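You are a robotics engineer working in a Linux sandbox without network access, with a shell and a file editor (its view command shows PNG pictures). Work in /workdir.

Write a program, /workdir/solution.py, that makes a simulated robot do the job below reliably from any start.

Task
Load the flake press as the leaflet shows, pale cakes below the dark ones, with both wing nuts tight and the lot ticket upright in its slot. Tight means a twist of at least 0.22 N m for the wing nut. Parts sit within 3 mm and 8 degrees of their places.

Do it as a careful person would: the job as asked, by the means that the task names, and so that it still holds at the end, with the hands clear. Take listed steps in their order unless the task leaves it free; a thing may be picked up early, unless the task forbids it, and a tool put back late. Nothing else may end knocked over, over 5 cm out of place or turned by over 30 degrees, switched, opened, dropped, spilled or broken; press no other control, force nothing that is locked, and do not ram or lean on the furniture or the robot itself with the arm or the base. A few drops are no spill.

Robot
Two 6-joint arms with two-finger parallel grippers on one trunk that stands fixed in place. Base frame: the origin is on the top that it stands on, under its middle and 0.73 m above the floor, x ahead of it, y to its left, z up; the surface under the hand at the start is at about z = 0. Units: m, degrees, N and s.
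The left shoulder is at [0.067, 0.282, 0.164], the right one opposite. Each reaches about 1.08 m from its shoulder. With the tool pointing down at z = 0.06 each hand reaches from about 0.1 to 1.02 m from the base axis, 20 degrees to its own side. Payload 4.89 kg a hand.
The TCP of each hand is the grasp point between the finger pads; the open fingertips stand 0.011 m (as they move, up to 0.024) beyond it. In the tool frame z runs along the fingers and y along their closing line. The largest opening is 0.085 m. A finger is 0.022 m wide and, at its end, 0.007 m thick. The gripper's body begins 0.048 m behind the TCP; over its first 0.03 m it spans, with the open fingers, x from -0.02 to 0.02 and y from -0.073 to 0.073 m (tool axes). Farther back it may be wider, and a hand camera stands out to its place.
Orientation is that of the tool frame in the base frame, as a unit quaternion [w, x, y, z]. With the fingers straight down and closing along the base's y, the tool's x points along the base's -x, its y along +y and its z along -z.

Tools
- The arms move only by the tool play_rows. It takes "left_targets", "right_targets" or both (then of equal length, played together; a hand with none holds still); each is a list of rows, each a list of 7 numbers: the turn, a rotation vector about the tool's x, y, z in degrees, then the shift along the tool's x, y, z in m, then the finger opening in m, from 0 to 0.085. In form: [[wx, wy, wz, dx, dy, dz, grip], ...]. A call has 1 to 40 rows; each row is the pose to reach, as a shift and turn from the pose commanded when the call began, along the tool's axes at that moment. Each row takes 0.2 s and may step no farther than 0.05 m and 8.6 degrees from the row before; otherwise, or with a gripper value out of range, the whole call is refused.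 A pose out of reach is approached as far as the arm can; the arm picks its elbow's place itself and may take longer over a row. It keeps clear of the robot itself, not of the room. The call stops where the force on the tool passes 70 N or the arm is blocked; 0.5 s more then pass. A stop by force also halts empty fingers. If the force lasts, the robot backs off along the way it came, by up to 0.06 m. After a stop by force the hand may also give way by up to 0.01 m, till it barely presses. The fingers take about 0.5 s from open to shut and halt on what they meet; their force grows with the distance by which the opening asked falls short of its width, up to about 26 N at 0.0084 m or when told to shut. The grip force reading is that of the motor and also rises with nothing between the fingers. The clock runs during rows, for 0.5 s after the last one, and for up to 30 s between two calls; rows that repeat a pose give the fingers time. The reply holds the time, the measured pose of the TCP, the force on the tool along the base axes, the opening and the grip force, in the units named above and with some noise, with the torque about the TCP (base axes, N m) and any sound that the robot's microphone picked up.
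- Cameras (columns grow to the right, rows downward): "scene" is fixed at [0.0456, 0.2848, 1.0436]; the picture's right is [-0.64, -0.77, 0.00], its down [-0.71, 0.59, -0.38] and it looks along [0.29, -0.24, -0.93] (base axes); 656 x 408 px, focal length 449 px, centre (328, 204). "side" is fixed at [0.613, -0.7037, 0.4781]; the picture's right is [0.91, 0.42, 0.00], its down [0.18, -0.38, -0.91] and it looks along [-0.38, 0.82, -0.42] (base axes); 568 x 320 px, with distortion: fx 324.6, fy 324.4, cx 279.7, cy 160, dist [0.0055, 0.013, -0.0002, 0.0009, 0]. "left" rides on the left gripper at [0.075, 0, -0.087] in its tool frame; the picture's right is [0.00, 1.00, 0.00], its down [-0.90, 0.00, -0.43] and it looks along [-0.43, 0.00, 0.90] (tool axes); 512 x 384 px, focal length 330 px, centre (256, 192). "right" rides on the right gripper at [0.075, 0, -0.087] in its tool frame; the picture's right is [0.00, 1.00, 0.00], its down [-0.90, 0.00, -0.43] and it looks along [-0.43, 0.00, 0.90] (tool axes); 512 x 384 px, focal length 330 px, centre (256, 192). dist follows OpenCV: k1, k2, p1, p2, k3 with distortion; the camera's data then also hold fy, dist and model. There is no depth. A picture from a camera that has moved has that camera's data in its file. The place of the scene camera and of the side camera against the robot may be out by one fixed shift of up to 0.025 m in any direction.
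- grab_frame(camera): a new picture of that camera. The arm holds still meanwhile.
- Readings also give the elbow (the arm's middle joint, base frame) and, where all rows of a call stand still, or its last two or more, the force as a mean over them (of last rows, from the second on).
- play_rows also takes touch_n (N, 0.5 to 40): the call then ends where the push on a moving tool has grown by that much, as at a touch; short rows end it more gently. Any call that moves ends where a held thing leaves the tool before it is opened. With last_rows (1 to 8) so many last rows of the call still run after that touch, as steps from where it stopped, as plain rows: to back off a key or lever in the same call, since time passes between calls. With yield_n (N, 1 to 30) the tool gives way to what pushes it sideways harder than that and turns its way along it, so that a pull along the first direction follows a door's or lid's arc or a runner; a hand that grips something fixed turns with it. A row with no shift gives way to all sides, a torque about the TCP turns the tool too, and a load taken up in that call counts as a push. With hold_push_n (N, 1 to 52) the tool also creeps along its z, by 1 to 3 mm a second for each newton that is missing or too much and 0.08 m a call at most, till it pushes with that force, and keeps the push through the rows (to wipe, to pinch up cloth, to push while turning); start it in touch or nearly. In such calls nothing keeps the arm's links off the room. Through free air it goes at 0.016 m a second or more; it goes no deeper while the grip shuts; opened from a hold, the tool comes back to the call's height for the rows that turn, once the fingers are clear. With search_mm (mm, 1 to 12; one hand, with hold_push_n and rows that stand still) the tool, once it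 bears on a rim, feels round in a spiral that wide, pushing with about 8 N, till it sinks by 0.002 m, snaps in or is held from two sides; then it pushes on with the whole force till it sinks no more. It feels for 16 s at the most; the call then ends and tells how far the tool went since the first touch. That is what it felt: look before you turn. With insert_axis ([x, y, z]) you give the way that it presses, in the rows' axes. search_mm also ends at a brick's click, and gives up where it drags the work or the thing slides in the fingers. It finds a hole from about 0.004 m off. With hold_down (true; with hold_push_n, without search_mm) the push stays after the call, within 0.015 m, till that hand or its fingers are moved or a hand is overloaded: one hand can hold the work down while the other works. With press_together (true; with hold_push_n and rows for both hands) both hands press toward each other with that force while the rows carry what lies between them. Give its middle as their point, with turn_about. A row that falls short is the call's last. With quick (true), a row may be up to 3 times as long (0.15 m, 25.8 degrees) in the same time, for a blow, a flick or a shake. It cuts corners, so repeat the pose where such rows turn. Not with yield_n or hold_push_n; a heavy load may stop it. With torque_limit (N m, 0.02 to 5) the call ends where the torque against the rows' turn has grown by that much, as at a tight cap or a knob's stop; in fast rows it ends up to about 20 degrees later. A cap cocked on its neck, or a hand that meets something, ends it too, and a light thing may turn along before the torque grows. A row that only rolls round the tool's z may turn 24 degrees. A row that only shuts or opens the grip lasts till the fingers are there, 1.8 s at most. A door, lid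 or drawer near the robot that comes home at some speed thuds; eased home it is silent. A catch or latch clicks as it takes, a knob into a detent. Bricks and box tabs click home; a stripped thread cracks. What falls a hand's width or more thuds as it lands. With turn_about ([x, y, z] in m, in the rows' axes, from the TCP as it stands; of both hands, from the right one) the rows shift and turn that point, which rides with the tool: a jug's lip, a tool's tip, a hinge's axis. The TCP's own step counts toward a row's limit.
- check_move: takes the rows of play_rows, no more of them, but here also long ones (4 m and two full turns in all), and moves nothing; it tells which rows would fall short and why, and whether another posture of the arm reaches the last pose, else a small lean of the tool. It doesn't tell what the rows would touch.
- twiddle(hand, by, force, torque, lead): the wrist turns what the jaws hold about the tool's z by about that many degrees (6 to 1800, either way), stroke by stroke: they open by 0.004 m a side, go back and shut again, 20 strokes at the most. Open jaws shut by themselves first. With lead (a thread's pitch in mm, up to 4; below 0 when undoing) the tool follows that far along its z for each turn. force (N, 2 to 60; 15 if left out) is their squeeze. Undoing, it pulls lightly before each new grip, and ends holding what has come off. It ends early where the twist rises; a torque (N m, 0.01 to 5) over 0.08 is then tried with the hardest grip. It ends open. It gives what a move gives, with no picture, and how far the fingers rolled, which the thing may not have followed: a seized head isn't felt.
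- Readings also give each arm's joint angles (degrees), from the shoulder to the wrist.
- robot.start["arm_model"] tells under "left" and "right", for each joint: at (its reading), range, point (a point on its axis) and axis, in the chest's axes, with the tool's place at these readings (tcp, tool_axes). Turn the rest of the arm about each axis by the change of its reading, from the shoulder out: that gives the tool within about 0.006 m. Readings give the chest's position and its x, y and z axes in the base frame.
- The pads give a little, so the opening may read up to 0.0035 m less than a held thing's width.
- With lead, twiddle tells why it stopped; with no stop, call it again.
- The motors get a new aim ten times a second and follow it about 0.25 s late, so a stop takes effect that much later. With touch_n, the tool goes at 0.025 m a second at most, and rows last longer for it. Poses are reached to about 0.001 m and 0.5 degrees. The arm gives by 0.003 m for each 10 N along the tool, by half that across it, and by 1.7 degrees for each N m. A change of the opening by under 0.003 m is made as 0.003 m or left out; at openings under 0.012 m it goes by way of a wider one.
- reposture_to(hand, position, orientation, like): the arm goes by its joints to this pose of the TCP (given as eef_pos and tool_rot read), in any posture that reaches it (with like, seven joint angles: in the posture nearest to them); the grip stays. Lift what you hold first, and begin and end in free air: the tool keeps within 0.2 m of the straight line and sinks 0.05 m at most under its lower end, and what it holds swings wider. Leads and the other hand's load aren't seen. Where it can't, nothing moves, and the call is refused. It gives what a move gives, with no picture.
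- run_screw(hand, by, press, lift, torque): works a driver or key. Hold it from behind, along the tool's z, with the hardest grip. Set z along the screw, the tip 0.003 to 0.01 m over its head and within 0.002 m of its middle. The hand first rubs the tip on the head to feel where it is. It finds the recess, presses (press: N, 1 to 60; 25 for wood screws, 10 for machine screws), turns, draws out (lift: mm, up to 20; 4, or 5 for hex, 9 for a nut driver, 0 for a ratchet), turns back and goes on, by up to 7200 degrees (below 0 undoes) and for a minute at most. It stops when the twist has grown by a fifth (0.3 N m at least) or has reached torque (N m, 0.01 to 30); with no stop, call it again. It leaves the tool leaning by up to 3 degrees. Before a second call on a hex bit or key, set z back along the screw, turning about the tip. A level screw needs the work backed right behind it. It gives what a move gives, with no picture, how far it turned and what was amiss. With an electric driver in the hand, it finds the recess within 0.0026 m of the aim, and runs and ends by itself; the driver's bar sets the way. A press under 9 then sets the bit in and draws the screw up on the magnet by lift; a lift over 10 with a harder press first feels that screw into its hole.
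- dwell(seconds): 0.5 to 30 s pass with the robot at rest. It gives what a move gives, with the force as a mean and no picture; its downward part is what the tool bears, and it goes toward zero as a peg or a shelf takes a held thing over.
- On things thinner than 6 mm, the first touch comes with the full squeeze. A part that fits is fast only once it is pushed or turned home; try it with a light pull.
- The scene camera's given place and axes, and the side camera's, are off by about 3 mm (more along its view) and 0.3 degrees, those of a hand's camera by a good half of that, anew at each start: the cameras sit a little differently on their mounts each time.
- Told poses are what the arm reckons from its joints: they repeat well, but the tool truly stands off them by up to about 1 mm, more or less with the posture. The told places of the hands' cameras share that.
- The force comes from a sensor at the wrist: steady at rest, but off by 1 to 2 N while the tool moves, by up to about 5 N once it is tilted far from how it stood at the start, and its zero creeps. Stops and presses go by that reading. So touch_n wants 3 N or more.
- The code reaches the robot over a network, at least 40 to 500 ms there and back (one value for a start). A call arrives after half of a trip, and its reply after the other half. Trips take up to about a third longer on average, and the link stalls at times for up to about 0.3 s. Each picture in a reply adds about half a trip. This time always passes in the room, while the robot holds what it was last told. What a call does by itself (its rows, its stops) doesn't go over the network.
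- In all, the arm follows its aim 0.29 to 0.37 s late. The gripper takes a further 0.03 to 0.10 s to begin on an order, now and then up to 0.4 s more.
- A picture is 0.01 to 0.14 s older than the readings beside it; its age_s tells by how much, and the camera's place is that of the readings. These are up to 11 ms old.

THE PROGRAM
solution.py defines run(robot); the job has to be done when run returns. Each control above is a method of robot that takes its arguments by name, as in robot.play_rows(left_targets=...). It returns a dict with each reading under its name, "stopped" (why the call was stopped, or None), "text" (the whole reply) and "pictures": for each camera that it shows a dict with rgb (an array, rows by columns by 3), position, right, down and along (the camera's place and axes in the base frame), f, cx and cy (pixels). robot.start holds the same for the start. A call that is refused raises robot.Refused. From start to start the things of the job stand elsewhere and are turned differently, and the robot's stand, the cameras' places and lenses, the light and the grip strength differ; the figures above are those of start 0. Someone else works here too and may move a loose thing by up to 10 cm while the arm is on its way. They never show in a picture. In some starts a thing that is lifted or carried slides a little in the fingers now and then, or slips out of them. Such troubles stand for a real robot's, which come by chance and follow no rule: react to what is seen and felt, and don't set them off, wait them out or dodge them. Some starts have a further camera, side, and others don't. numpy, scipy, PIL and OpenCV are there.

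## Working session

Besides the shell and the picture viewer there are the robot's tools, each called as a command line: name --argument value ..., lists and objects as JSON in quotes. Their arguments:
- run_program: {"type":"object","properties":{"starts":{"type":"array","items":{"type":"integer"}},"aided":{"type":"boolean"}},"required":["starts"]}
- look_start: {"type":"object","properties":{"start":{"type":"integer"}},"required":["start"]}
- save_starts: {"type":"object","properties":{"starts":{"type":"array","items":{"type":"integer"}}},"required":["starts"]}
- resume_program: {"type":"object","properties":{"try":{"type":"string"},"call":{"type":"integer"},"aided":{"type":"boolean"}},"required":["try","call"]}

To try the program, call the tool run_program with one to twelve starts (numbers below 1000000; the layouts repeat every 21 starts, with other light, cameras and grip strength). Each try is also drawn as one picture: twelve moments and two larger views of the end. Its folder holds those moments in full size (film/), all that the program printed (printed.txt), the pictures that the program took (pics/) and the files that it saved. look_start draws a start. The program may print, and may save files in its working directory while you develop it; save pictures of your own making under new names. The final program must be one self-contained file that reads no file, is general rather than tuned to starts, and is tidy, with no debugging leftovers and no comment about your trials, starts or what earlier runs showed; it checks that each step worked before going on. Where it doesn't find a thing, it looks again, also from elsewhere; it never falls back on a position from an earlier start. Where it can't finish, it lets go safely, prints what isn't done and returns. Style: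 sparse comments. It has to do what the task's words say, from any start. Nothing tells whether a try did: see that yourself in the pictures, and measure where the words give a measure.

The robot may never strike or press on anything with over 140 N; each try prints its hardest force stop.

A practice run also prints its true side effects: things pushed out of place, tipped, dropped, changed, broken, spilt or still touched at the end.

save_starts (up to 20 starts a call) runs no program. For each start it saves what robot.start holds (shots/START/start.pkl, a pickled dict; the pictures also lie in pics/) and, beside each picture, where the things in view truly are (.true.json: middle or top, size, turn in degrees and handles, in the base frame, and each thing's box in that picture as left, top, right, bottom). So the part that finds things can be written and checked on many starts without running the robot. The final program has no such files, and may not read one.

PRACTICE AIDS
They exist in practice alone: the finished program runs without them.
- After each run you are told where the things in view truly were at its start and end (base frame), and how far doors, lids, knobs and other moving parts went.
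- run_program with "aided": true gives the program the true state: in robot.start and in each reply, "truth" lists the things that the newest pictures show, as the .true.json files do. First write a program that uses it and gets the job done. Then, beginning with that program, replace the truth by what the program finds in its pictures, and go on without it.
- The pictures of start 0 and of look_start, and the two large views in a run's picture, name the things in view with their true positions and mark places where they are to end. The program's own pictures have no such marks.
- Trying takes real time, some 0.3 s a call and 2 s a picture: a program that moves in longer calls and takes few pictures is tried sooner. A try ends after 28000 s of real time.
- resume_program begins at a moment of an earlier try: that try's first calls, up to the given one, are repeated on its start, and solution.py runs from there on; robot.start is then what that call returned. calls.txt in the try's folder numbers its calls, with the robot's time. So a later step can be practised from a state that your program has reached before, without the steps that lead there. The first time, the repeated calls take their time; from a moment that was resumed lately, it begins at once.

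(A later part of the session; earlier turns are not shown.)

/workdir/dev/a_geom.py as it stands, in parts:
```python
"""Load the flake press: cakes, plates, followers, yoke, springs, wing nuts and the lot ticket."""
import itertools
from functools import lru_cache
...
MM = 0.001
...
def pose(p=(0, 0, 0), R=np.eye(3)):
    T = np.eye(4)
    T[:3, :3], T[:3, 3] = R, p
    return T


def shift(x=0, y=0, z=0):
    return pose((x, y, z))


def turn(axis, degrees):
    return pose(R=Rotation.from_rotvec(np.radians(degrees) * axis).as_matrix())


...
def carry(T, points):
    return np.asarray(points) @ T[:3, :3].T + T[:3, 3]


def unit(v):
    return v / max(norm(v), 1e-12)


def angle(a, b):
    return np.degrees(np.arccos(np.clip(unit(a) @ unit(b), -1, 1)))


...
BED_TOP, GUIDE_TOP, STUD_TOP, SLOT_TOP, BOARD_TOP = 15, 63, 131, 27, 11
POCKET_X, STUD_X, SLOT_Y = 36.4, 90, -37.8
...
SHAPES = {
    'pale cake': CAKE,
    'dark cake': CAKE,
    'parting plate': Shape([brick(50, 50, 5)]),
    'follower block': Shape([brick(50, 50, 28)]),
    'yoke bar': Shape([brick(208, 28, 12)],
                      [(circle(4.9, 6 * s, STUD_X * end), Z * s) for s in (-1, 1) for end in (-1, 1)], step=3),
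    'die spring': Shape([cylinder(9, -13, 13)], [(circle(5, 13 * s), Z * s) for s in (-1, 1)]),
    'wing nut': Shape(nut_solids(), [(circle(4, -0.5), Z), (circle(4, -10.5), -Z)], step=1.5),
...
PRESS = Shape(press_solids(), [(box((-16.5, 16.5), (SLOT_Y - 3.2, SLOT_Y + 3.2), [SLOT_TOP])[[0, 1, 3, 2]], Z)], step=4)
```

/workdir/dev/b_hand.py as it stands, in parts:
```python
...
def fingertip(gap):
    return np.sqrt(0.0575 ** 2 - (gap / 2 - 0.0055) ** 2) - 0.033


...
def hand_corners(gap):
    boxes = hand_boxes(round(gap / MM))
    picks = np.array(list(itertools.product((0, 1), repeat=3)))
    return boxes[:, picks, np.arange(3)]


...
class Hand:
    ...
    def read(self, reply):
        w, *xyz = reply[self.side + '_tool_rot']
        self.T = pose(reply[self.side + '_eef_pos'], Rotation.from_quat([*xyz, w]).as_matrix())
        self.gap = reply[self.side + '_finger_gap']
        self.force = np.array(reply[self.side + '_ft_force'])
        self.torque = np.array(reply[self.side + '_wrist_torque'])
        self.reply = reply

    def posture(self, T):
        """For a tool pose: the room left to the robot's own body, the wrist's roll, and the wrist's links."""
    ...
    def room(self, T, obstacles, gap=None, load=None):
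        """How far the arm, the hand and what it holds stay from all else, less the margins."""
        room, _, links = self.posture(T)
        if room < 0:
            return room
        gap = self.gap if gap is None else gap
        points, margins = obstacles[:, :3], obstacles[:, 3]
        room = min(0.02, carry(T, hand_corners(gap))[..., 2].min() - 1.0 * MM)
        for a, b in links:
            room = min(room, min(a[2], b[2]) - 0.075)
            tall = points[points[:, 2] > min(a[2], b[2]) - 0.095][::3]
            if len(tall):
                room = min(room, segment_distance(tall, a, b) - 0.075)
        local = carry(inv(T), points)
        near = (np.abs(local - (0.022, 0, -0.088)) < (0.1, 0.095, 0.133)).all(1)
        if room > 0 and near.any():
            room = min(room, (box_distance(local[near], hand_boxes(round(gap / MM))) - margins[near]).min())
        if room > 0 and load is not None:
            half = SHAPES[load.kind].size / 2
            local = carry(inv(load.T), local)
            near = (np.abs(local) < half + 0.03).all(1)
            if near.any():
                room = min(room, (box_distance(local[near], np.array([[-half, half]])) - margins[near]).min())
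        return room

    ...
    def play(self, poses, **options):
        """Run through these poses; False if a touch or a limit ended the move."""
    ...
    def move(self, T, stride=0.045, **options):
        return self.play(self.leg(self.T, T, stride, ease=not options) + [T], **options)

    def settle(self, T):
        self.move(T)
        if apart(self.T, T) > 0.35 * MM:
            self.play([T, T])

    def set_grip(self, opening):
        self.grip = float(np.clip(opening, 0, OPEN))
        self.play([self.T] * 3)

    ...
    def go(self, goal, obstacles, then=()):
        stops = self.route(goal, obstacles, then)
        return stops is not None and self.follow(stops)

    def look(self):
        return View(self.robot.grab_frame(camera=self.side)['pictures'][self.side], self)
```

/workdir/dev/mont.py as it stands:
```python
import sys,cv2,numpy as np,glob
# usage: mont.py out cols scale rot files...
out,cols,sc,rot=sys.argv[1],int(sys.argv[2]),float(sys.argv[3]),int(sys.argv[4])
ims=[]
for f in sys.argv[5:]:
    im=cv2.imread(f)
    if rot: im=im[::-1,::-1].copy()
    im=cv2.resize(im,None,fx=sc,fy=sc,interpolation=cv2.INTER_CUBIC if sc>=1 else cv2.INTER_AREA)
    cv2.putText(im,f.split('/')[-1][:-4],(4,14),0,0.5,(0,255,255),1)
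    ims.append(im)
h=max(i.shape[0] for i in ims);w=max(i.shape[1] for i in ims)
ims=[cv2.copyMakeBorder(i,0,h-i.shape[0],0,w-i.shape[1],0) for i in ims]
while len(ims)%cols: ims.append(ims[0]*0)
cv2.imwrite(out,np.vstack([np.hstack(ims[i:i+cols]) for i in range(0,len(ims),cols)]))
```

```bash
cd /workdir; python3 - <<'E'
import re
s=open('dev/b_hand.py').read()
s=s.replace("""        points, margins = obstacles[:, :3], obstacles[:, 3]
        room = min(0.02, carry(T, hand_corners(gap))[..., 2].min() - 1.0 * MM)
""","""        points, margins = obstacles.points, obstacles.margins
        corners = carry(T, hand_corners(gap)).reshape(-1, 3)
        room = min(0.02, (corners[:, 2] - obstacles.floor(corners)).min() - 0.8 * MM)
""")
s=s.replace("half = SHAPES[load.kind].size / 2","half = load.shape.size / 2")
open('dev/b_hand.py','w').write(s)
E
cat > dev/d_plan.py <<'E'


# ---------------------------------------------------------------- planning

STACK = ('pale cake', 'parting plate', 'dark cake', 'follower block', 'yoke bar', 'die spring', 'wing nut')
ON_STUD = ('die spring', 'wing nut')
DEPTHS = {  # how far below a part's middle the fingertips go, best first, in mm
    'pale cake': (1, -1, -3), 'dark cake': (4, 2, 0, -2), 'parting plate': (5, 3.5, 2, 1.4),
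    'follower block': (5, 1, -3, -7), 'yoke bar': (4, 2.5, 1), 'die spring': (7, 4, 0, -4),
    'wing nut': (9, 8, 7, 6, 5, 4), 'lot ticket': (-17,),
}
Grasp = namedtuple('Grasp', 'cost T width opening')
Plan = namedtuple('Plan', 'cost hand grasp goal end')


def seat(kind, end):
    """Where a part belongs, in the press's frame."""
    height = SHAPES[kind].size[2] / 2 + BED_TOP * MM
    if kind == 'lot ticket':
        return shift(0, SLOT_Y * MM, height)
    x = 0 if kind == 'yoke bar' else STUD_X if kind in ON_STUD else POCKET_X
    return shift(end * x * MM, 0, height + sum(SHAPES[k].size[2] for k in STACK[:STACK.index(kind)]))


def entry(kind):
    """How far above its seat a part first meets the press."""
    top = SLOT_TOP if kind == 'lot ticket' else STUD_TOP if kind in ON_STUD + ('yoke bar',) else GUIDE_TOP
    return max(top * MM + SHAPES[kind].size[2] / 2 - seat(kind, 1)[2, 3], 0)


def stances(kind):
    """The turns of a part that leave it standing as it should."""
    step = 15 if kind in ON_STUD else 180 if kind in ('yoke bar', 'lot ticket') else 90
    flips = (0,) if kind in ('wing nut', 'lot ticket') else (0, 180)
    return [turn(Z, yaw) @ turn(X, flip) for flip in flips for yaw in range(0, 360, step)]


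def closing_lines(part):
    x, y, z = part.T[:3, :3].T
    if part.kind in ON_STUD and not part.upright:
        level = unit(np.cross(z, Z))
        return [level, -level]
    if part.kind == 'die spring':
        return [np.cos(a) * x + np.sin(a) * y for a in np.radians(np.arange(0, 360, 15))]
    lines = [y] if part.kind in ('yoke bar', 'wing nut', 'lot ticket') and part.upright else [x, y, z]
    return [s * c for c in lines for s in (1, -1) if abs(c[2]) < 0.5]


def grasps(hand, part, obstacles):
    """All the ways in which this hand can take the part where it lies, best first."""
    found = []
    centre = part.T[:3, 3]
    corners = carry(part.T, part.shape.corners) - centre
    for closing in closing_lines(part):
        width = np.ptp(corners @ closing)
        if width > 0.07:
            continue
        up = part.T[:3, 2] if part.upright else unit(Z - closing * closing[2])
        depths = np.array(DEPTHS[part.kind]) * MM
        if not part.upright:
            depths = np.minimum(-(corners @ up).min() - np.arange(0.5, 5) * MM, 0.009)
        square = pose(centre, np.column_stack([np.cross(closing, -up), closing, -up]))
        for pitch in (0, 5, -5, 12, -12, 20, -20, 27, -27, 34, -34, 41, -41, 48, -48):
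            aimed = square @ turn(Y, pitch)
            lean = angle(aimed[:3, 2], -Z)
            if lean > 52 or abs(pitch) > 20 and part.kind == 'yoke bar':
                continue
            for (i, depth), spare in itertools.product(enumerate(depths), (0.016, 0.008)):
                bite = (depth - 0.011 * abs(np.sin(np.radians(pitch)))) / np.cos(np.radians(pitch))
                T = aimed @ shift(z=bite - fingertip(width))
                if hand.posture(T)[0] < 0:
                    break
                if hand.room(T, obstacles, width) < 0:
                    continue
                room = min(hand.room(T @ shift(z=-back), obstacles, width + spare) for back in (0.045, 0.025, 0.01, 0))
                if room > 0:
                    cost = 0.3 * lean + abs(pitch) + 4 * i + 6 * (spare < 0.01) + 4 * max(0, 2 - room / MM)
                    found.append(Grasp(cost + 0.01 * abs(hand.posture(T)[1]), T, width, width + spare))
                    break
    return sorted(found, key=lambda grasp: grasp.cost)


def release_lift(part):
    """How far above its seat a part is let go, so that the fingertips stay off the press."""
    return 0.0068 if part.kind == 'lot ticket' else 0


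def plan_fitting(hand, part, options, press, ends, obstacles):
    """The best way to take the part straight to its seat."""
    best = None
    limit = 2 if part.kind in ('wing nut', 'lot ticket') else 6 if part.kind in STACK[:3] else 21
    for grasp in options:
        if best and grasp.cost > best.cost:
            break
        held = inv(part.T) @ grasp.T
        for end, stance in itertools.product(ends, stances(part.kind)):
            goal = press @ shift(z=release_lift(part)) @ seat(part.kind, end) @ stance
            T = goal @ held
            lean = angle(T[:3, 2], -Z)
            if lean > limit or part.kind not in ON_STUD and abs(T[:3, 1] @ press[:3, 1]) < 0.9:
                continue
            roll = abs(hand.posture(T)[1])
            cost = grasp.cost + lean + 0.02 * roll + 0.5 * max(0, roll - 160)
            if best and cost > best.cost:
                continue
            room = min(hand.room(shift(z=up) @ T, obstacles, grasp.width + 0.008)
                       for up in (0, 0.015, 0.03, entry(part.kind) + 0.02))
            cost += 4 * max(0, 3 - room / MM)
            if room > 0 and (not best or cost < best.cost):
                best = Plan(cost, hand, grasp, goal, end)
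    return best
E
cat > dev/x_phys.py <<'E'

import pickle
NAMES = {'pale leaf cake': 'pale cake', 'dark leaf cake': 'dark cake'}
class Part:
    def __init__(self, kind, T):
        self.kind, self.T, self.shape = kind, T, SHAPES[kind]
    @property
    def upright(self): return self.T[2,2] > 0.85
class Obstacles:
    def __init__(self, groups, boards=()):
        groups = [(np.zeros((0, 3)), 0)] + groups
        self.points = np.vstack([p for p, _ in groups])
        self.margins = np.concatenate([np.full(len(p), m) for p, m in groups])
        self.boards = boards
    def floor(self, points):
        z = np.zeros(len(points))
        for T, half in self.boards:
            z[(np.abs(carry(inv(T), points)[:, :2]) < half + 0.003).all(1)] = BOARD_TOP * MM
        return z
class View:
    def __init__(s, pic, hand):
        s.d = dict(pic=pic, side=hand.side, T=hand.T, gap=hand.gap)
def say(h, w): print(w, 'p', (h.T[:3,3]*1000).round(1), 'gap', round(h.gap*1000,1), 'F', h.force, 'M', h.torque, 'gf', h.reply[h.side+'_grip_force'], h.reply['stopped'], [l for l in h.reply['text'].split('\n') if 'sound' in l or 'heard' in l], flush=True)
def run(robot):
    hands = [Hand(robot, s) for s in ('left', 'right')]
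    parts = []; data = []
    for t in robot.start['truth']:
        k = NAMES.get(t['name'], t['name'])
        if k in SHAPES: parts.append(Part(k, pose(t['centre']) @ turn(Z, t['yaw'])))
        if k == 'press bed': press = shift(*t['centre'][:2], 0) @ turn(Z, t['yaw'])
        if 'leaflet' in k:
            u, v = np.mgrid[-.21:.21:60j, 0:1:40j].reshape(2, -1)
            leaf = carry(shift(*t['centre'][:2], 0) @ turn(Z, t['yaw']), np.column_stack([u, -.097 + .19 * v, .265 * v]))
    boards = [(shift(0.315, 0.225), np.array([0.12, 0.125])), (shift(0.315, -0.25), np.array([0.12, 0.125]))]
    placed = []
    def obstacles(skip=None):
        return Obstacles([(carry(p.T, p.shape.skin), 0.002) for p in parts if p is not skip] + [(carry(press, PRESS.skin), 0.0003), (leaf, 0.01)], boards)
    for h in hands: h.move(h.home)
    def pick(h, part, g):
        h.grip = g.opening
        assert h.go(g.T @ shift(z=-0.045), obstacles(), [g.T])
        data.append(('pre', part.kind, part.T, None, press, [(p.kind, p.T) for p in placed], h.look().d))
        h.move(g.T, touch_n=5); say(h, 'down')
        h.settle(g.T)
        h.set_grip(0); say(h, 'shut')
        h.load = Part(part.kind, inv(h.T) @ part.T)
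        h.move(shift(z=0.03) @ h.T); say(h, 'lifted')
    last = None
    for kind in STACK + ('lot ticket',):
        ends = [0] if kind in ('yoke bar', 'lot ticket') else [-1, 1]
        while ends:
            part = [p for p in parts if p.kind == kind][0]
            h = hands[int(part.T[1, 3] < 0)]
            if last is not None and last is not h: assert last.go(last.home, obstacles())
            last = h
            options = grasps(h, part, obstacles(part))
            plan = plan_fitting(h, part, options, press, ends, obstacles(part))
            print('==', kind, len(options), plan and (plan.cost, plan.end))
            if plan is None:
                g = options[0]; pick(h, part, g); parts.remove(part)
                goal = shift(0.33, 0.215, part.T[2,3]) @ pose(R=part.T[:3,:3]) if h.sign > 0 else shift(0.25, -0.16, part.T[2,3]) @ pose(R=part.T[:3,:3])
                T = goal @ inv(h.load.T)
                assert h.go(shift(z=0.03) @ T, obstacles())
                h.move(T, 0.003, touch_n=4); say(h, 'staged')
                part.T = h.T @ h.load.T; parts.insert(0, part); h.load = None
                h.set_grip(g.opening); h.move(h.T @ shift(z=-0.045))
                continue
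            pick(h, part, plan.grasp); parts.remove(part)
            T = plan.goal @ inv(h.load.T)
            assert h.go(shift(z=entry(kind) + 0.012) @ T, obstacles(), [T])
            data.append(('hover', kind, h.T @ h.load.T, h.load.T, press, [(p.kind, p.T) for p in placed], h.look().d))
            pickle.dump(data, open('data.pkl', 'wb'))
            if kind == 'wing nut': say(h, 'hover'); print(T.tolist()); return
            h.move(shift(z=0.003) @ T, 0.004, touch_n=5); say(h, 'near')
            h.move(shift(z=-0.002) @ T, 0.001, touch_n=3); say(h, 'seat'); print('  above seat', (h.T[2,3]-T[2,3])*1000)
            part.T = plan.goal; placed.append(part); h.load = None; ends.remove(plan.end)
            h.set_grip(plan.grasp.width + 0.008); say(h, 'open')
            h.move(shift(z=entry(kind) + 0.03) @ h.T, 0.02); say(h, 'out')
            data.append(('after', kind, part.T, None, press, [(p.kind, p.T) for p in placed], h.look().d))
            parts.append(Part(kind, part.T)); parts[-1].kind = 'x'
E
sed -i 's/^import itertools/import itertools\nfrom collections import namedtuple/' dev/a_geom.py
cat dev/a_geom.py dev/b_hand.py dev/d_plan.py dev/x_phys.py > solution.py
```

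```text
(no output)
```

run_program --starts '[20]' --aided true

```text
start 20: the program ran to its end; ended at 403 s after 211 calls; force stops 0; side effects: wj nut0 is still touched; picture: runs/011_start20/film.png
truly, at the start (base frame, m): press bed middle [0.355, -0.043, 0.065], turned 17.0 degrees; pale leaf cake middle [0.233, 0.3, 0.019], turned -95.0 degrees; dark leaf cake middle [0.202, 0.113, 0.019], turned -77.0 degrees; parting plate middle [0.312, -0.185, 0.023], turned -90.0 degrees; follower block middle [0.397, 0.3, 0.025], turned -90.0 degrees; die spring middle [0.292, 0.128, 0.024], turned -77.0 degrees; pale leaf cake middle [0.233, 0.215, 0.019], turned -85.0 degrees; dark leaf cake middle [0.309, 0.307, 0.019], turned 66.0 degrees; parting plate middle [0.312, -0.27, 0.023], turned -90.0 degrees; follower block middle [0.414, 0.221, 0.025], turned -167.0 degrees; die spring middle [0.367, 0.155, 0.024], turned 57.0 degrees; yoke bar middle [0.412, -0.286, 0.017], turned -99.0 degrees; lot ticket middle [0.315, -0.335, 0.036], turned 180.0 degrees; wing nut middle [0.233, -0.19, 0.022], turned 90.0 degrees; wing nut middle [0.251, -0.282, 0.022], turned -38.0 degrees; flake press leaflet middle [0.608, 0.013, 0.133], turned -92.0 degrees
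truly, at the end (base frame, m): press bed middle [0.355, -0.043, 0.065], turned 17.0 degrees; pale leaf cake middle [0.32, -0.054, 0.026], turned -73.0 degrees; dark leaf cake middle [0.39, -0.032, 0.047], turned 17.0 degrees; parting plate middle [0.39, -0.032, 0.036], turned -73.0 degrees; follower block middle [0.39, -0.032, 0.069], turned -73.0 degrees; die spring middle [0.269, -0.07, 0.108], turned -103.0 degrees; pale leaf cake middle [0.389, -0.032, 0.026], turned 107.0 degrees; dark leaf cake middle [0.32, -0.054, 0.047], turned 107.0 degrees; parting plate middle [0.32, -0.054, 0.036], turned -163.0 degrees; follower block middle [0.32, -0.054, 0.069], turned -163.0 degrees; die spring middle [0.441, -0.017, 0.108], turned 32.0 degrees; yoke bar middle [0.355, -0.043, 0.089], turned -163.0 degrees; lot ticket middle [0.315, -0.335, 0.036], turned 180.0 degrees; wing nut middle [0.441, -0.018, 0.153], turned 47.0 degrees; wing nut middle [0.251, -0.282, 0.022], turned -38.0 degrees; flake press leaflet middle [0.608, 0.013, 0.133], turned -92.0 degrees
[-0.03 -0.06 -0.01] gf 0.1 None []
== die spring 264 (np.float64(0.12853728410098061), -1)
down p [292.5 128.3  41.9] gap 34.1 F [ 0.6  0.1 -0.9] M [-0.01  0.04  0.  ] gf 0.1 None []
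shut p [291.4 127.7  41.5] gap 17.9 F [ 0.  -0.2 -1.2] M [0.04 0.   0.01] gf 23.3 None []
lifted p [290.9 127.8  71.8] gap 17.9 F [ 0.2 -0.6 -0.3] M [ 0.08  0.01 -0.02] gf 23.2 None []
near p [268.9 -69.1 125.4] gap 17.9 F [ 0.7 -0.7 -0.6] M [0.11 0.06 0.  ] gf 23.0 None []
seat p [268.9 -69.1 125.1] gap 17.9 F [ 0.7 -0.8  0.2] M [0.12 0.   0.  ] gf 22.7 stopped in row 4 (left hand): the force on the tool changed by as much as was asked; the commanded pose now lies on the row's line, as far along as the tool got []
  above seat 2.600000000000005
open p [268.9 -69.1 125.2] gap 26.0 F [ 0.5 -0.7 -1.1] M [0.1  0.05 0.01] gf 0.0 None []
out p [268.7 -69.1 194.1] gap 26.0 F [-0.2 -0.6 -1.4] M [ 0.08 -0.06 -0.02] gf 0.0 None []
== die spring 301 (np.float64(0.1845096294702503), 1)
down p [367.2 154.9  41.3] gap 34.1 F [ 0.2 -0.9 -0.2] M [0.13 0.   0.01] gf 0.1 None []
shut p [367.2 154.9  41.4] gap 17.9 F [ 0.2 -0.2 -0.3] M [ 0.03 -0.01  0.  ] gf 22.8 None []
lifted p [367.  155.1  71. ] gap 17.9 F [-0.2 -0.9 -0.9] M [ 0.13 -0.06 -0.02] gf 22.8 None []
near p [440.6 -16.5 125.4] gap 17.9 F [ 0.1 -0.2  0.1] M [ 0.03 -0.01  0.01] gf 22.8 None []
seat p [441.3 -16.7 125. ] gap 17.9 F [ 0.4 -0.4  0.5] M [ 0.05 -0.02  0.01] gf 22.8 stopped in row 4 (left hand): the force on the tool changed by as much as was asked; the commanded pose now lies on the row's line, as far along as the tool got []
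  above seat 2.600000000000005
open p [441.2 -16.6 125.1] gap 25.5 F [ 0.4 -0.4 -0.7] M [0.06 0.02 0.  ] gf 0.1 None []
out p [441.1 -16.4 193.9] gap 26.0 F [ 0.2 -0.8 -1.5] M [ 0.12  0.01 -0.01] gf 0.0 None []
== wing nut 12 (np.float64(2.875220634828741), 1)
down p [ 233.1 -190.3   37.8] gap 33.5 F [ 0.2 -0.1  0.4] M [0.01 0.03 0.01] gf 0.1 None []
shut p [ 233.  -190.2   37.7] gap 17.9 F [-0.2 -0.3  0.2] M [ 0.05 -0.03  0.  ] gf 22.7 None []
lifted p [ 232.7 -190.1   67.6] gap 17.9 F [-0.5 -0.6 -0.2] M [ 0.08 -0.07 -0.01] gf 23.0 None []
hover p [441.1 -17.8 168.7] gap 17.9 F [-0.1 -0.2  0.6] M [ 0.01 -0.01  0.  ] gf 22.9 None []
[[-0.6799267464600257, -0.7332771153291, 0.002071613602472801, 0.4409310283646607], [-0.7332800416159402, 0.6799240176534009, -0.001926339996769306, -0.016832817315277516], [4.00119235532178e-06, -0.002828842995212573, -0.9999959988076448, 0.1442], [0.0, 0.0, 0.0, 1.0]]
```

```bash
cd /workdir; grep -E "^==|near|seat|staged|shut" runs/011_start20/printed.txt | cut -c1-150 | head -60; tail -3 runs/011_start20/calls.txt; python3 dev/mont.py /tmp/m.png 4 0.75 0 $(ls runs/011_start20/pics/*.png | grep -v 000_ | sed -n '3,4p;9,10p;15,16p;21,22p;27,28p;30,31p;34,37p')
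```

```text
== pale cake 15 None
shut p [237.8 298.9  40.6] gap 49.9 F [-1.  -0.5 -0.2] M [ 0.07 -0.14 -0.01] gf 23.1 None []
staged p [333.9 214.3  40.8] gap 49.9 F [-0.2 -1.   0.2] M [ 0.12 -0.07  0.  ] gf 23.2 None []
== pale cake 45 (np.float64(8.990693033229636), -1)
shut p [329.6 215.   39.5] gap 49.9 F [-0.7  0.  -0.2] M [ 0.01 -0.1   0.02] gf 23.0 None []
near p [320.9 -53.8  46.5] gap 49.9 F [ 0.5 -0.3  0.4] M [-0.01  0.02 -0.01] gf 22.6 None []
seat p [320.9 -53.8  46.4] gap 49.9 F [ 0.9 -0.3  0.3] M [0.01 0.08 0.  ] gf 22.6 stopped in row 4 (left hand): the force on the tool changed by as mu
  above seat 3.1000000000000054
== pale cake 34 (np.float64(10.331261455842228), 1)
shut p [233.5 214.4  39. ] gap 49.9 F [ 0.1 -0.1 -0.2] M [ 0.   -0.01 -0.01] gf 22.7 None []
near p [389.2 -32.1  46.1] gap 49.9 F [-0.7  0.1 -0.2] M [-0.04 -0.14  0.01] gf 22.7 None []
seat p [389.2 -32.1  46.1] gap 49.9 F [-0.2 -0.2 -0.3] M [ 0.   -0.1   0.01] gf 22.5 stopped in row 4 (left hand): the force on the tool changed by as
  above seat 3.1000000000000054
== parting plate 43 (np.float64(4.549074709130893), 1)
shut p [ 311.9 -185.3   39.5] gap 49.9 F [ 0.5 -0.2  0.4] M [ 0.01  0.08 -0.01] gf 22.7 None []
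near p [390.1 -32.3  53.9] gap 49.9 F [-0.1 -0.1  1.8] M [0.04 0.01 0.01] gf 22.0 None []
seat p [390.1 -32.2  53.8] gap 49.9 F [0.6 0.2 1.1] M [ 0.    0.05 -0.01] gf 22.7 stopped in row 3 (right hand): the force on the tool changed by as m
  above seat 3.799999999999998
== parting plate 35 (np.float64(5.269603051724237), -1)
shut p [ 312.4 -270.1   39.2] gap 49.9 F [0.4 0.2 0.6] M [-0.04  0.06  0.  ] gf 23.2 None []
near p [320.1 -54.4  53.6] gap 49.9 F [-0.3 -0.6  3.2] M [-0.04  0.05 -0.01] gf 22.8 None []
seat p [320.1 -54.5  53.4] gap 49.9 F [ 0.4 -0.2  0.9] M [-0.01  0.04 -0.01] gf 22.7 stopped in row 3 (right hand): the force on the tool changed by a
  above seat 3.700000000000009
== dark cake 37 (np.float64(1.4927870941157044), 1)
shut p [202.4 113.3  36.5] gap 49.9 F [-0.5 -0.4  2.6] M [ 0.11 -0.05  0.01] gf 22.6 None []
near p [389.2 -31.7  64.9] gap 49.9 F [ 0.5 -0.2  0.2] M [0.03 0.03 0.  ] gf 23.1 None []
seat p [389.3 -31.9  64.7] gap 49.9 F [ 0.2 -0.6  1.4] M [ 0.06 -0.02  0.  ] gf 22.6 stopped in row 4 (left hand): the force on the tool changed by as
  above seat 3.1999999999999944
== dark cake 45 (np.float64(1.5663275094550948), -1)
shut p [309.1 307.1  36.3] gap 49.9 F [ 0.1 -0.9 -0.1] M [ 0.13 -0.01  0.02] gf 22.4 None []
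near p [319.7 -53.6  64.4] gap 49.9 F [-0.3  0.3 -0.9] M [-0.04 -0.07  0.01] gf 22.5 None []
seat p [319.8 -53.7  64.2] gap 49.9 F [0.  0.  0.4] M [-0.02 -0.05  0.01] gf 23.1 stopped in row 4 (left hand): the force on the tool changed by as mu
  above seat 2.9
== follower block 41 (np.float64(1.1650742684897026), 1)
shut p [397.2 300.7  40.7] gap 49.9 F [ 0.6 -0.7 -0.6] M [0.09 0.07 0.01] gf 22.3 None []
near p [389.8 -31.8  84.8] gap 49.9 F [-0.1 -0.1 -0.4] M [ 0.02 -0.04  0.01] gf 22.9 None []
seat p [389.9 -31.9  84.6] gap 49.9 F [ 0.4 -0.1  1. ] M [ 0.01 -0.02  0.01] gf 22.2 stopped in row 4 (left hand): the force on the tool changed by as
  above seat 2.9
== follower block 58 (np.float64(1.5088996914468469), -1)
shut p [414.  220.8  40.5] gap 49.9 F [-0.4  0.2 -0.7] M [-0.03 -0.11  0.01] gf 22.8 None []
near p [320.  -53.7  84.6] gap 49.9 F [ 0.2  0.  -0.8] M [ 0.05 -0.12 -0.03] gf 22.6 None []
seat p [320.1 -53.8  84.5] gap 49.9 F [-0.2 -0.4  0.1] M [ 0.02 -0.09 -0.01] gf 22.6 stopped in row 4 (left hand): the force on the tool changed by as
  above seat 3.0000000000000027
== yoke bar 14 (np.float64(10.094479354525644), 0)
shut p [ 412.6 -286.    37.6] gap 28.1 F [ 0.  -0.2 -0.1] M [-0.1  -0.02  0.01] gf 23.2 None []
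near p [354.9 -44.  133.9] gap 28.1 F [ 0.   0.2 -1.3] M [ 0.   -0.02  0.01] gf 22.6 stopped in row 12 (right hand): the force on the tool changed by 
seat p [355.1 -44.1 132.3] gap 28.1 F [ 0.9  0.  -1.4] M [ 0.01  0.03 -0.02] gf 22.5 stopped in row 5 (right hand): the force on the tool changed by a
  above seat 25.7
== die spring 264 (np.float64(0.12853728410098061), -1)
shut p [291.4 127.7  41.5] gap 17.9 F [ 0.  -0.2 -1.2] M [0.04 0.   0.01] gf 23.3 None []
near p [268.9 -69.1 125.4] gap 17.9 F [ 0.7 -0.7 -0.6] M [0.11 0.06 0.  ] gf 23.0 None []
seat p [268.9 -69.1 125.1] gap 17.9 F [ 0.7 -0.8  0.2] M [0.12 0.   0.  ] gf 22.7 stopped in row 4 (left hand): the force on the tool changed by as mu
  above seat 2.600000000000005
== die spring 301 (np.float64(0.1845096294702503), 1)
shut p [367.2 154.9  41.4] gap 17.9 F [ 0.2 -0.2 -0.3] M [ 0.03 -0.01  0.  ] gf 22.8 None []
near p [440.6 -16.5 125.4] gap 17.9 F [ 0.1 -0.2  0.1] M [ 0.03 -0.01  0.01] gf 22.8 None []
seat p [441.3 -16.7 125. ] gap 17.9 F [ 0.4 -0.4  0.5] M [ 0.05 -0.02  0.01] gf 22.8 stopped in row 4 (left hand): the force on the tool changed by as
  above seat 2.600000000000005
== wing nut 12 (np.float64(2.875220634828741), 1)
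shut p [ 233.  -190.2   37.7] gap 17.9 F [-0.2 -0.3  0.2] M [ 0.05 -0.03  0.  ] gf 22.7 None []
209 397.4 s check_move
210 402.1 s play_rows
211 402.4 s grab_frame
```

View /tmp/m.png

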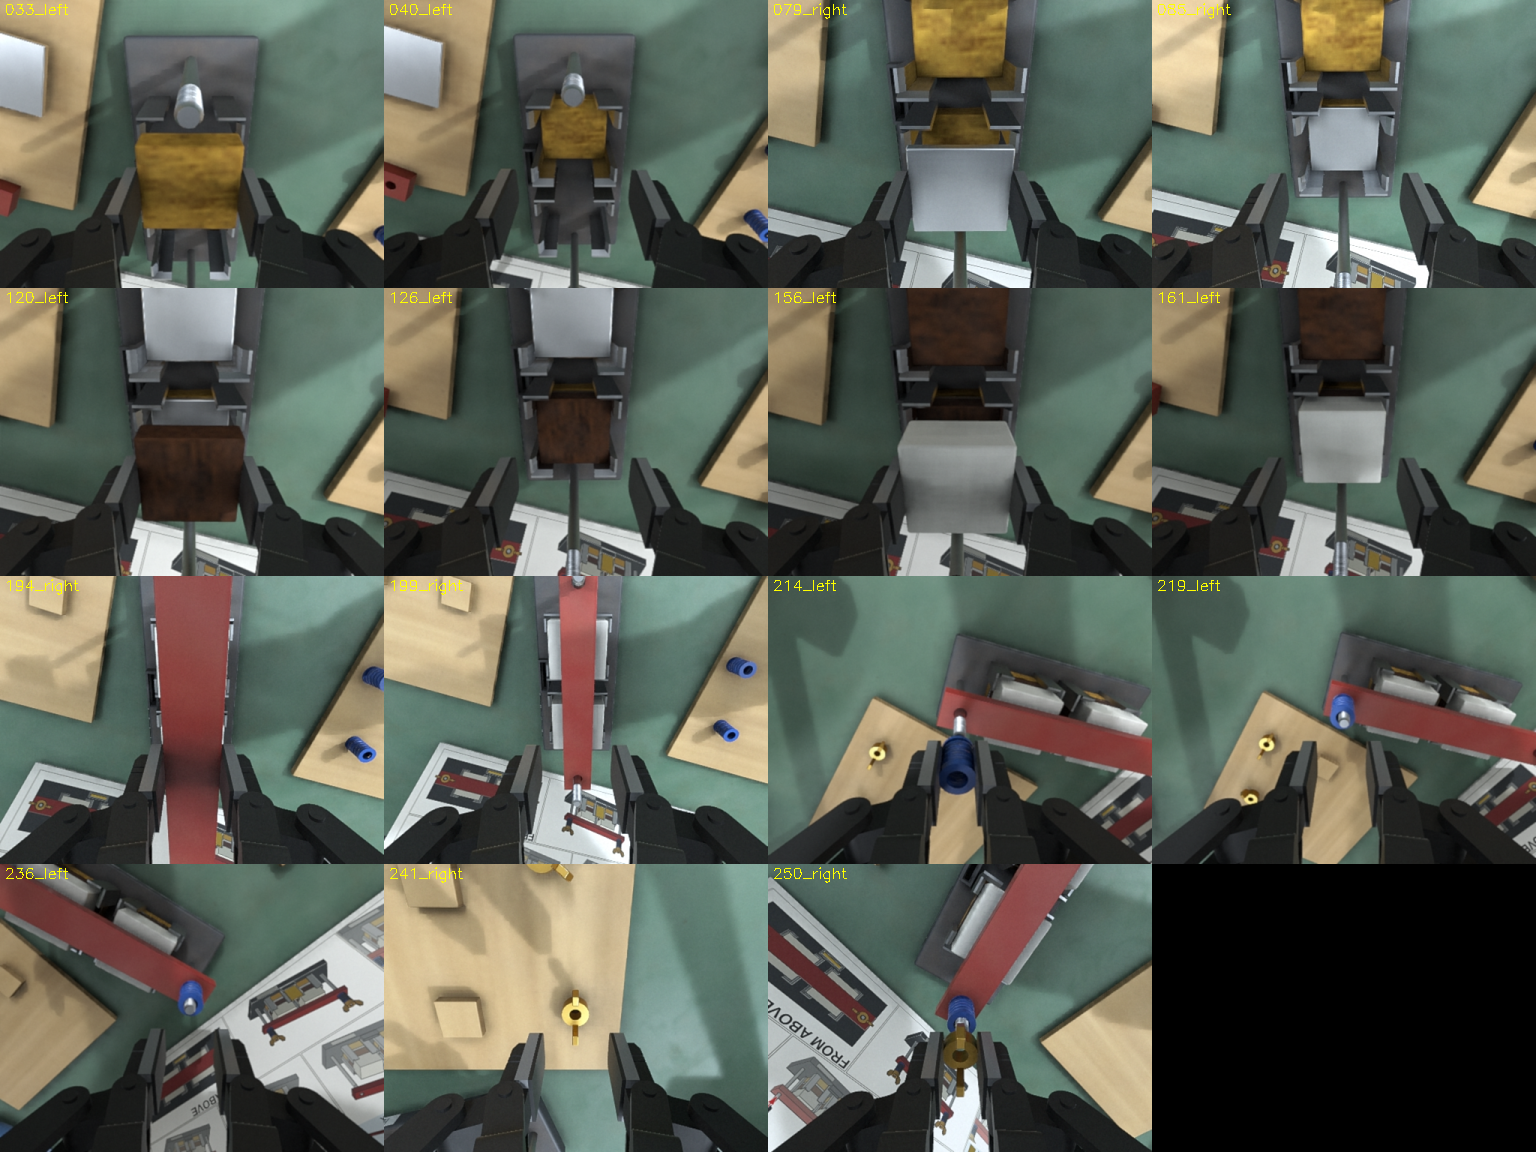

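```bash
cd /workdir; sed -n '/^import pickle/,/^def run/p' dev/x_phys.py | head -n -1 > dev/x_common.py; cat > dev/x_nut.py <<'E'
def run(robot):
    if 'arm_model' not in robot.start: robot.start['arm_model'] = {s: {'point': [[0.06, 0.42 * g, 0.0]]} for s, g in (('left', 1), ('right', -1))}
    h = Hand(robot, 'right'); h.grip = 0
    T = shift(0.441, -0.0168, 0.1472) @ pose(R=h.T[:3, :3])
    h.settle(shift(z=0.014) @ T); say(h, 'above')
    h.move(shift(z=-0.003) @ T, 0.002, touch_n=4); say(h, 'touch'); print(h.reply['text'])
    h.look()
    h.play([h.T] * 4, hold_push_n=8); say(h, 'push')
    print(h.posture(h.T)[1], h.reply['right_joint angles'])
    for k in range(6):
        h.play([h.T @ turn(Z, 8 * (i + 1)) for i in range(4)], hold_push_n=6, torque_limit=0.3); say(h, 'turn %d' % k)
        print([ (t['centre'], t['yaw']) for t in h.reply['truth'] if t['name'] == 'wing nut'])
    print(h.reply['text'])
    h.look()
E
cat dev/a_geom.py dev/b_hand.py dev/d_plan.py dev/x_common.py dev/x_nut.py > solution.py
```

```text
(no output)
```

resume_program --try "011_start20" --call 210 --aided true

```text
start 20: the program ran to its end; ended at 421 s after 12 calls; force stops 0; side effects: wj nut0 is still touched; picture: runs/012_start20/film.png
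truly, at the start (base frame, m): press bed middle [0.355, -0.043, 0.065], turned 17.0 degrees; pale leaf cake middle [0.233, 0.3, 0.019], turned -95.0 degrees; dark leaf cake middle [0.202, 0.113, 0.019], turned -77.0 degrees; parting plate middle [0.312, -0.185, 0.023], turned -90.0 degrees; follower block middle [0.397, 0.3, 0.025], turned -90.0 degrees; die spring middle [0.292, 0.128, 0.024], turned -77.0 degrees; pale leaf cake middle [0.233, 0.215, 0.019], turned -85.0 degrees; dark leaf cake middle [0.309, 0.307, 0.019], turned 66.0 degrees; parting plate middle [0.312, -0.27, 0.023], turned -90.0 degrees; follower block middle [0.414, 0.221, 0.025], turned -167.0 degrees; die spring middle [0.367, 0.155, 0.024], turned 57.0 degrees; yoke bar middle [0.412, -0.286, 0.017], turned -99.0 degrees; lot ticket middle [0.315, -0.335, 0.036], turned 180.0 degrees; wing nut middle [0.233, -0.19, 0.022], turned 90.0 degrees; wing nut middle [0.251, -0.282, 0.022], turned -38.0 degrees; flake press leaflet middle [0.608, 0.013, 0.133], turned -92.0 degrees
truly, at the end (base frame, m): press bed middle [0.355, -0.043, 0.065], turned 17.0 degrees; pale leaf cake middle [0.32, -0.054, 0.026], turned -73.0 degrees; dark leaf cake middle [0.39, -0.032, 0.047], turned 17.0 degrees; parting plate middle [0.39, -0.032, 0.036], turned -73.0 degrees; follower block middle [0.39, -0.032, 0.069], turned -73.0 degrees; die spring middle [0.269, -0.07, 0.108], turned -103.0 degrees; pale leaf cake middle [0.389, -0.032, 0.026], turned 107.0 degrees; dark leaf cake middle [0.32, -0.054, 0.047], turned 107.0 degrees; parting plate middle [0.32, -0.054, 0.036], turned -163.0 degrees; follower block middle [0.32, -0.054, 0.069], turned -163.0 degrees; die spring middle [0.441, -0.017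, 0.108], turned 32.0 degrees; yoke bar middle [0.356, -0.043, 0.089], turned -163.0 degrees; lot ticket middle [0.315, -0.335, 0.036], turned 180.0 degrees; wing nut middle [0.44, -0.017, 0.138], turned -147.0 degrees; wing nut middle [0.251, -0.282, 0.022], turned -38.0 degrees; flake press leaflet middle [0.608, 0.013, 0.133], turned -92.0 degrees
.6
right_joint angles: [32.6, 12.5, 0.0, 105.3, 117.6, 89.9, -14.5]
right_elbow: [0.133, -0.365, 0.5789]
right joints allow a turn about the tool's z of: [190.0, -160.0]
chest position: [-0.0001, -0.0, 0.1642]
chest axes: [[1.0, 0.0, 0.0], [0.0, 1.0, 0.0], [0.0, 0.0, 1.0]]
stopped in row 6 (right hand): the force on the tool changed by as much as was asked; the commanded pose now lies on the row's line, as far along as the tool got
push p [440.5 -17.1 154.4] gap 17.9 F [-1.7 -0.9  7.8] M [-0.07  0.04  0.03] gf 22.9 None []
14.471148875768145 [32.7, 12.5, 0.0, 105.3, 117.6, 90.0, -14.5]
turn 0 p [440.7 -17.4 154.3] gap 17.9 F [-1.2 -1.   5.8] M [-0.04  0.02  0.04] gf 22.8 None []
[([0.44, -0.017, 0.138], 11.0), ([0.251, -0.282, 0.022], -38.0)]
turn 1 p [440.9 -17.4 154.2] gap 17.9 F [-1.5 -0.8  5.7] M [-0.02 -0.02  0.04] gf 22.7 None []
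[([0.44, -0.017, 0.138], -21.0), ([0.251, -0.282, 0.022], -38.0)]
turn 2 p [440.7 -17.6 154. ] gap 17.9 F [-2.3 -4.5  6.1] M [-0.08  0.04  0.04] gf 22.6 None []
[([0.44, -0.017, 0.138], -53.0), ([0.251, -0.282, 0.022], -38.0)]
turn 3 p [440.4 -17.8 153.9] gap 17.9 F [-2.3 -4.1  5.8] M [-0.01  0.02  0.04] gf 22.6 None []
[([0.44, -0.017, 0.138], -85.0), ([0.251, -0.282, 0.022], -38.0)]
turn 4 p [440.  -17.6 153.8] gap 17.9 F [-5.  -4.3  6.8] M [-0.04  0.05  0.04] gf 22.7 None []
[([0.44, -0.017, 0.138], -117.0), ([0.251, -0.282, 0.022], -38.0)]
turn 5 p [439.9 -17.6 153.6] gap 17.9 F [-7.1 -0.4  6.2] M [0.   0.09 0.04] gf 23.0 None []
[([0.44, -0.017, 0.138], -147.0), ([0.251, -0.282, 0.022], -38.0)]
t: 420.0
left_eef_pos: [0.4489, 0.4498, 0.3602]
left_tool_rot: [0.003, -0.001, 1.0, 0.002]
left_ft_force: [0.2, -1.0, -0.4]
left_wrist_torque: [0.14, -0.01, -0.02]
left_finger_gap: 0.0255
left_grip_force: 0.0
left_joint angles: [-24.5, -17.3, 0.0, 102.6, 85.8, 90.0, -24.3]
left_elbow: [-0.0522, 0.361, 0.5702]
right_eef_pos: [0.4399, -0.0176, 0.1536]
right_tool_rot: [-0.003, 0.948, 0.319, -0.003]
right_ft_force: [-7.1, -0.4, 6.2]
right_wrist_torque: [0.0, 0.09, 0.04]
right_finger_gap: 0.0179
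right_grip_force: 23.0
right_joint angles: [32.4, 12.4, 0.0, 105.5, 117.6, 89.6, 175.2]
right_elbow: [0.133, -0.3652, 0.579]
right hand out of reach, approached as far as the arm can: row 4 (row 4: joint 6 at its end (1 is at the shoulder); short by 0.0 m and 2.0 degrees)
right joints allow a turn about the tool's z of: [0.0, -350.0]
chest position: [-0.0001, -0.0, 0.1642]
chest axes: [[1.0, 0.0, 0.0001], [0.0, 1.0, 0.0], [-0.0001, 0.0, 1.0]]
```

```bash
cd /workdir; head -3 runs/012_start20/printed.txt | cut -c1-200; python3 dev/mont.py /tmp/m.png 2 1.3 0 $(ls runs/012_start20/pics/*right.png | tail -2)
```

```text
above p [441.4 -16.6 161.3] gap 17.9 F [-0.2 -0.2  0.5] M [ 0.02 -0.02  0.  ] gf 23.2 None []
touch p [440.6 -17.1 154.4] gap 17.9 F [-0.6  0.   1.3] M [ 0.04 -0.02  0.02] gf 22.6 stopped in row 6 (right hand): the force on the tool changed by as much as was asked; the commanded pose now lies 
t: 407.1
```

View /tmp/m.png

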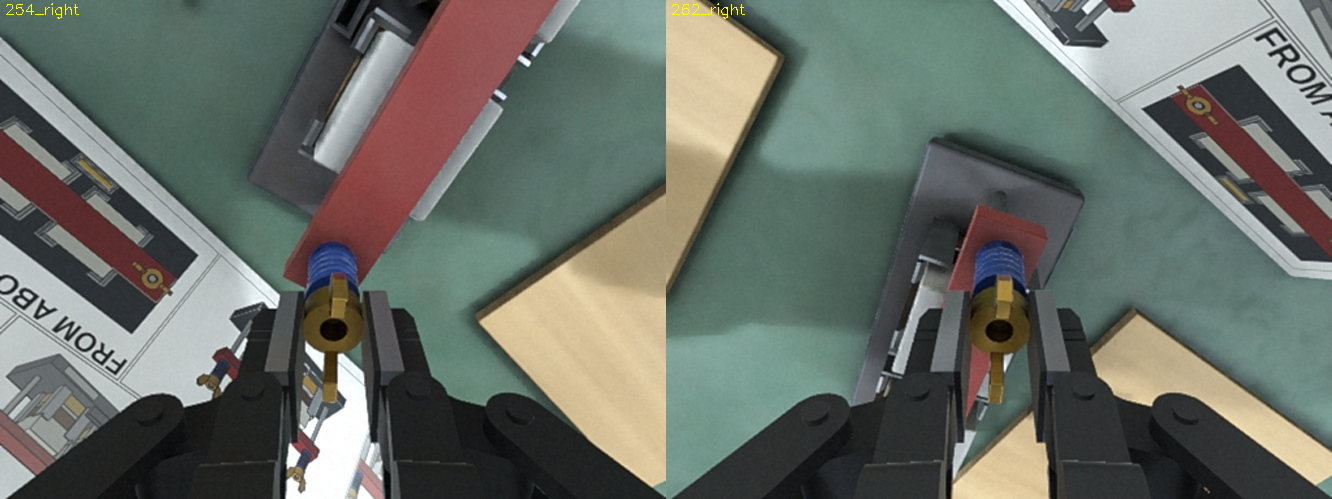

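```bash
cd /workdir; cat > dev/x_nut.py <<'E'
def run(robot):
    h = Hand(robot, 'right'); h.grip = 0
    T = shift(0.441, -0.0168, 0.1472) @ pose(R=h.T[:3, :3])
    h.settle(shift(z=0.014) @ T)
    h.move(shift(z=-0.003) @ T, 0.002, touch_n=4); say(h, 'touch')
    def roll(T, deg, dz=0, step=20, **o):
        n = int(np.ceil(abs(deg) / step))
        rows = [[0, 0, deg * (i + 1) / n, 0, 0, dz * (i + 1) / n, h.grip] for i in range(n)]
        h.read(robot.play_rows(right_targets=rows, **o))
    roll(h.T, 160, 0, 8, hold_push_n=5, torque_limit=0.3); say(h, 'first')
    for k in range(22):
        h.set_grip(0.05)
        try: roll(h.T, -180)
        except robot.Refused as e: print(e); roll(h.T, -180, step=8)
        h.set_grip(0)
        z0 = h.T[2, 3]
        roll(h.T, 180, 0.000625, torque_limit=0.3); say(h, 'turn %d' % k)
        print('   ', h.reply['t'], [ (t['centre'], t['yaw']) for t in h.reply['truth'] if t['name'] in ('wing nut', 'press bed', 'die spring')])
        if h.reply['stopped']: break
    print(h.reply['text'])
    h.look()
    for k in range(5):
        roll(h.T, 8, 0, 2, torque_limit=0.15); say(h, 'more %d' % k)
        print('   ', h.reply['right_joint angles'][-1], [ (t['centre'], t['yaw']) for t in h.reply['truth'] if t['name'] in ('wing nut', 'press bed', 'die spring')])
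    h.look()
    h.set_grip(0.05); say(h, 'open')
E
cat dev/a_geom.py dev/b_hand.py dev/d_plan.py dev/x_common.py dev/x_nut.py > solution.py
```

```text
(no output)
```

resume_program --try "011_start20" --call 210 --aided true

```text
start 20: the program ran to its end; ended at 558 s after 68 calls; force stops 0; side effects: none; picture: runs/013_start20/film.png
truly, at the start (base frame, m): press bed middle [0.355, -0.043, 0.065], turned 17.0 degrees; pale leaf cake middle [0.233, 0.3, 0.019], turned -95.0 degrees; dark leaf cake middle [0.202, 0.113, 0.019], turned -77.0 degrees; parting plate middle [0.312, -0.185, 0.023], turned -90.0 degrees; follower block middle [0.397, 0.3, 0.025], turned -90.0 degrees; die spring middle [0.292, 0.128, 0.024], turned -77.0 degrees; pale leaf cake middle [0.233, 0.215, 0.019], turned -85.0 degrees; dark leaf cake middle [0.309, 0.307, 0.019], turned 66.0 degrees; parting plate middle [0.312, -0.27, 0.023], turned -90.0 degrees; follower block middle [0.414, 0.221, 0.025], turned -167.0 degrees; die spring middle [0.367, 0.155, 0.024], turned 57.0 degrees; yoke bar middle [0.412, -0.286, 0.017], turned -99.0 degrees; lot ticket middle [0.315, -0.335, 0.036], turned 180.0 degrees; wing nut middle [0.233, -0.19, 0.022], turned 90.0 degrees; wing nut middle [0.251, -0.282, 0.022], turned -38.0 degrees; flake press leaflet middle [0.608, 0.013, 0.133], turned -92.0 degrees
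truly, at the end (base frame, m): press bed middle [0.355, -0.043, 0.065], turned 17.0 degrees; pale leaf cake middle [0.32, -0.054, 0.026], turned -74.0 degrees; dark leaf cake middle [0.389, -0.032, 0.047], turned 17.0 degrees; parting plate middle [0.39, -0.032, 0.036], turned -73.0 degrees; follower block middle [0.389, -0.032, 0.069], turned -73.0 degrees; die spring middle [0.271, -0.068, 0.121], turned -103.0 degrees; pale leaf cake middle [0.389, -0.032, 0.026], turned 107.0 degrees; dark leaf cake middle [0.32, -0.054, 0.047], turned 107.0 degrees; parting plate middle [0.32, -0.054, 0.036], turned -163.0 degrees; follower block middle [0.32, -0.054, 0.069], turned -163.0 degrees; die spring middle [0.441, -0.016, 0.106], turned 31.0 degrees; yoke bar middle [0.355, -0.042, 0.094], turned -163.0 degrees; lot ticket middle [0.315, -0.335, 0.036], turned 180.0 degrees; wing nut middle [0.441, -0.017, 0.13], turned -60.0 degrees; wing nut middle [0.251, -0.282, 0.022], turned -38.0 degrees; flake press leaflet middle [0.608, 0.013, 0.133], turned -92.0 degrees
-0.068, 0.12], -103.0), ([0.441, -0.016, 0.106], 31.0), ([0.441, -0.017, 0.13], -31.0), ([0.251, -0.282, 0.022], -38.0)]
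t: 545.2
left_eef_pos: [0.449, 0.4498, 0.3601]
left_tool_rot: [0.003, -0.001, 1.0, 0.002]
left_ft_force: [0.4, -1.0, -0.6]
left_wrist_torque: [0.14, 0.03, -0.01]
left_finger_gap: 0.0255
left_grip_force: 0.1
left_joint angles: [-24.5, -17.3, 0.0, 102.6, 85.8, 90.0, -24.3]
left_elbow: [-0.0522, 0.361, 0.5702]
right_eef_pos: [0.4406, -0.0173, 0.1441]
right_tool_rot: [-0.001, 0.475, 0.88, -0.001]
right_ft_force: [-0.3, -0.3, 0.5]
right_wrist_torque: [0.02, 0.02, -0.08]
right_finger_gap: 0.0179
right_grip_force: 23.0
right_joint angles: [32.6, 13.1, 0.0, 106.1, 119.0, 90.0, 89.4]
right_elbow: [0.1379, -0.3619, 0.578]
right joints allow a turn about the tool's z of: [80.0, -260.0]
chest position: [-0.0001, -0.0, 0.1642]
chest axes: [[1.0, 0.0, 0.0], [0.0, 1.0, 0.0], [0.0, 0.0, 1.0]]
stopped in row 7 (right hand): the torque grew by the amount asked; the commanded pose is now the measured one
more 0 p [440.7 -17.5 144. ] gap 17.9 F [-0.8 -0.3  0.5] M [ 0.   -0.1  -0.01] gf 22.8 stopped in row 4 (right hand): the torque grew by the amount asked; the commanded pose is now the measured one []
    95.2 [([0.355, -0.043, 0.065], 17.0), ([0.271, -0.068, 0.12], -103.0), ([0.441, -0.016, 0.106], 31.0), ([0.441, -0.017, 0.13], -33.0)]
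more 1 p [440.7 -17.5 144. ] gap 17.9 F [-0.1 -0.5  0.3] M [ 0.06 -0.02 -0.05] gf 22.5 stopped in row 3 (right hand): the torque grew by the amount asked; the commanded pose is now the measured one []
    98.2 [([0.355, -0.043, 0.065], 17.0), ([0.271, -0.068, 0.12], -103.0), ([0.441, -0.016, 0.106], 31.0), ([0.441, -0.017, 0.13], -36.0)]
more 2 p [440.6 -17.5 144. ] gap 17.9 F [-0.4 -0.3  0.6] M [ 0.02 -0.05  0.08] gf 22.9 None []
    106.0 [([0.355, -0.043, 0.065], 17.0), ([0.271, -0.068, 0.121], -103.0), ([0.441, -0.016, 0.106], 31.0), ([0.441, -0.017, 0.13], -44.0)]
more 3 p [440.6 -17.5 144. ] gap 17.9 F [-0.3 -0.3  0.5] M [ 0.   -0.03  0.07] gf 23.0 None []
    113.9 [([0.355, -0.043, 0.065], 17.0), ([0.271, -0.068, 0.121], -103.0), ([0.441, -0.016, 0.106], 31.0), ([0.441, -0.017, 0.13], -52.0)]
more 4 p [440.6 -17.5 143.9] gap 17.9 F [-0.4 -0.5  0.4] M [ 0.01 -0.02  0.08] gf 23.0 None []
    121.9 [([0.355, -0.043, 0.065], 17.0), ([0.271, -0.068, 0.121], -103.0), ([0.441, -0.016, 0.106], 31.0), ([0.441, -0.017, 0.13], -60.0)]
open p [440.6 -17.4 143.9] gap 49.9 F [-0.6 -0.2  0.1] M [ 0.02 -0.07  0.  ] gf 0.0 None []
```

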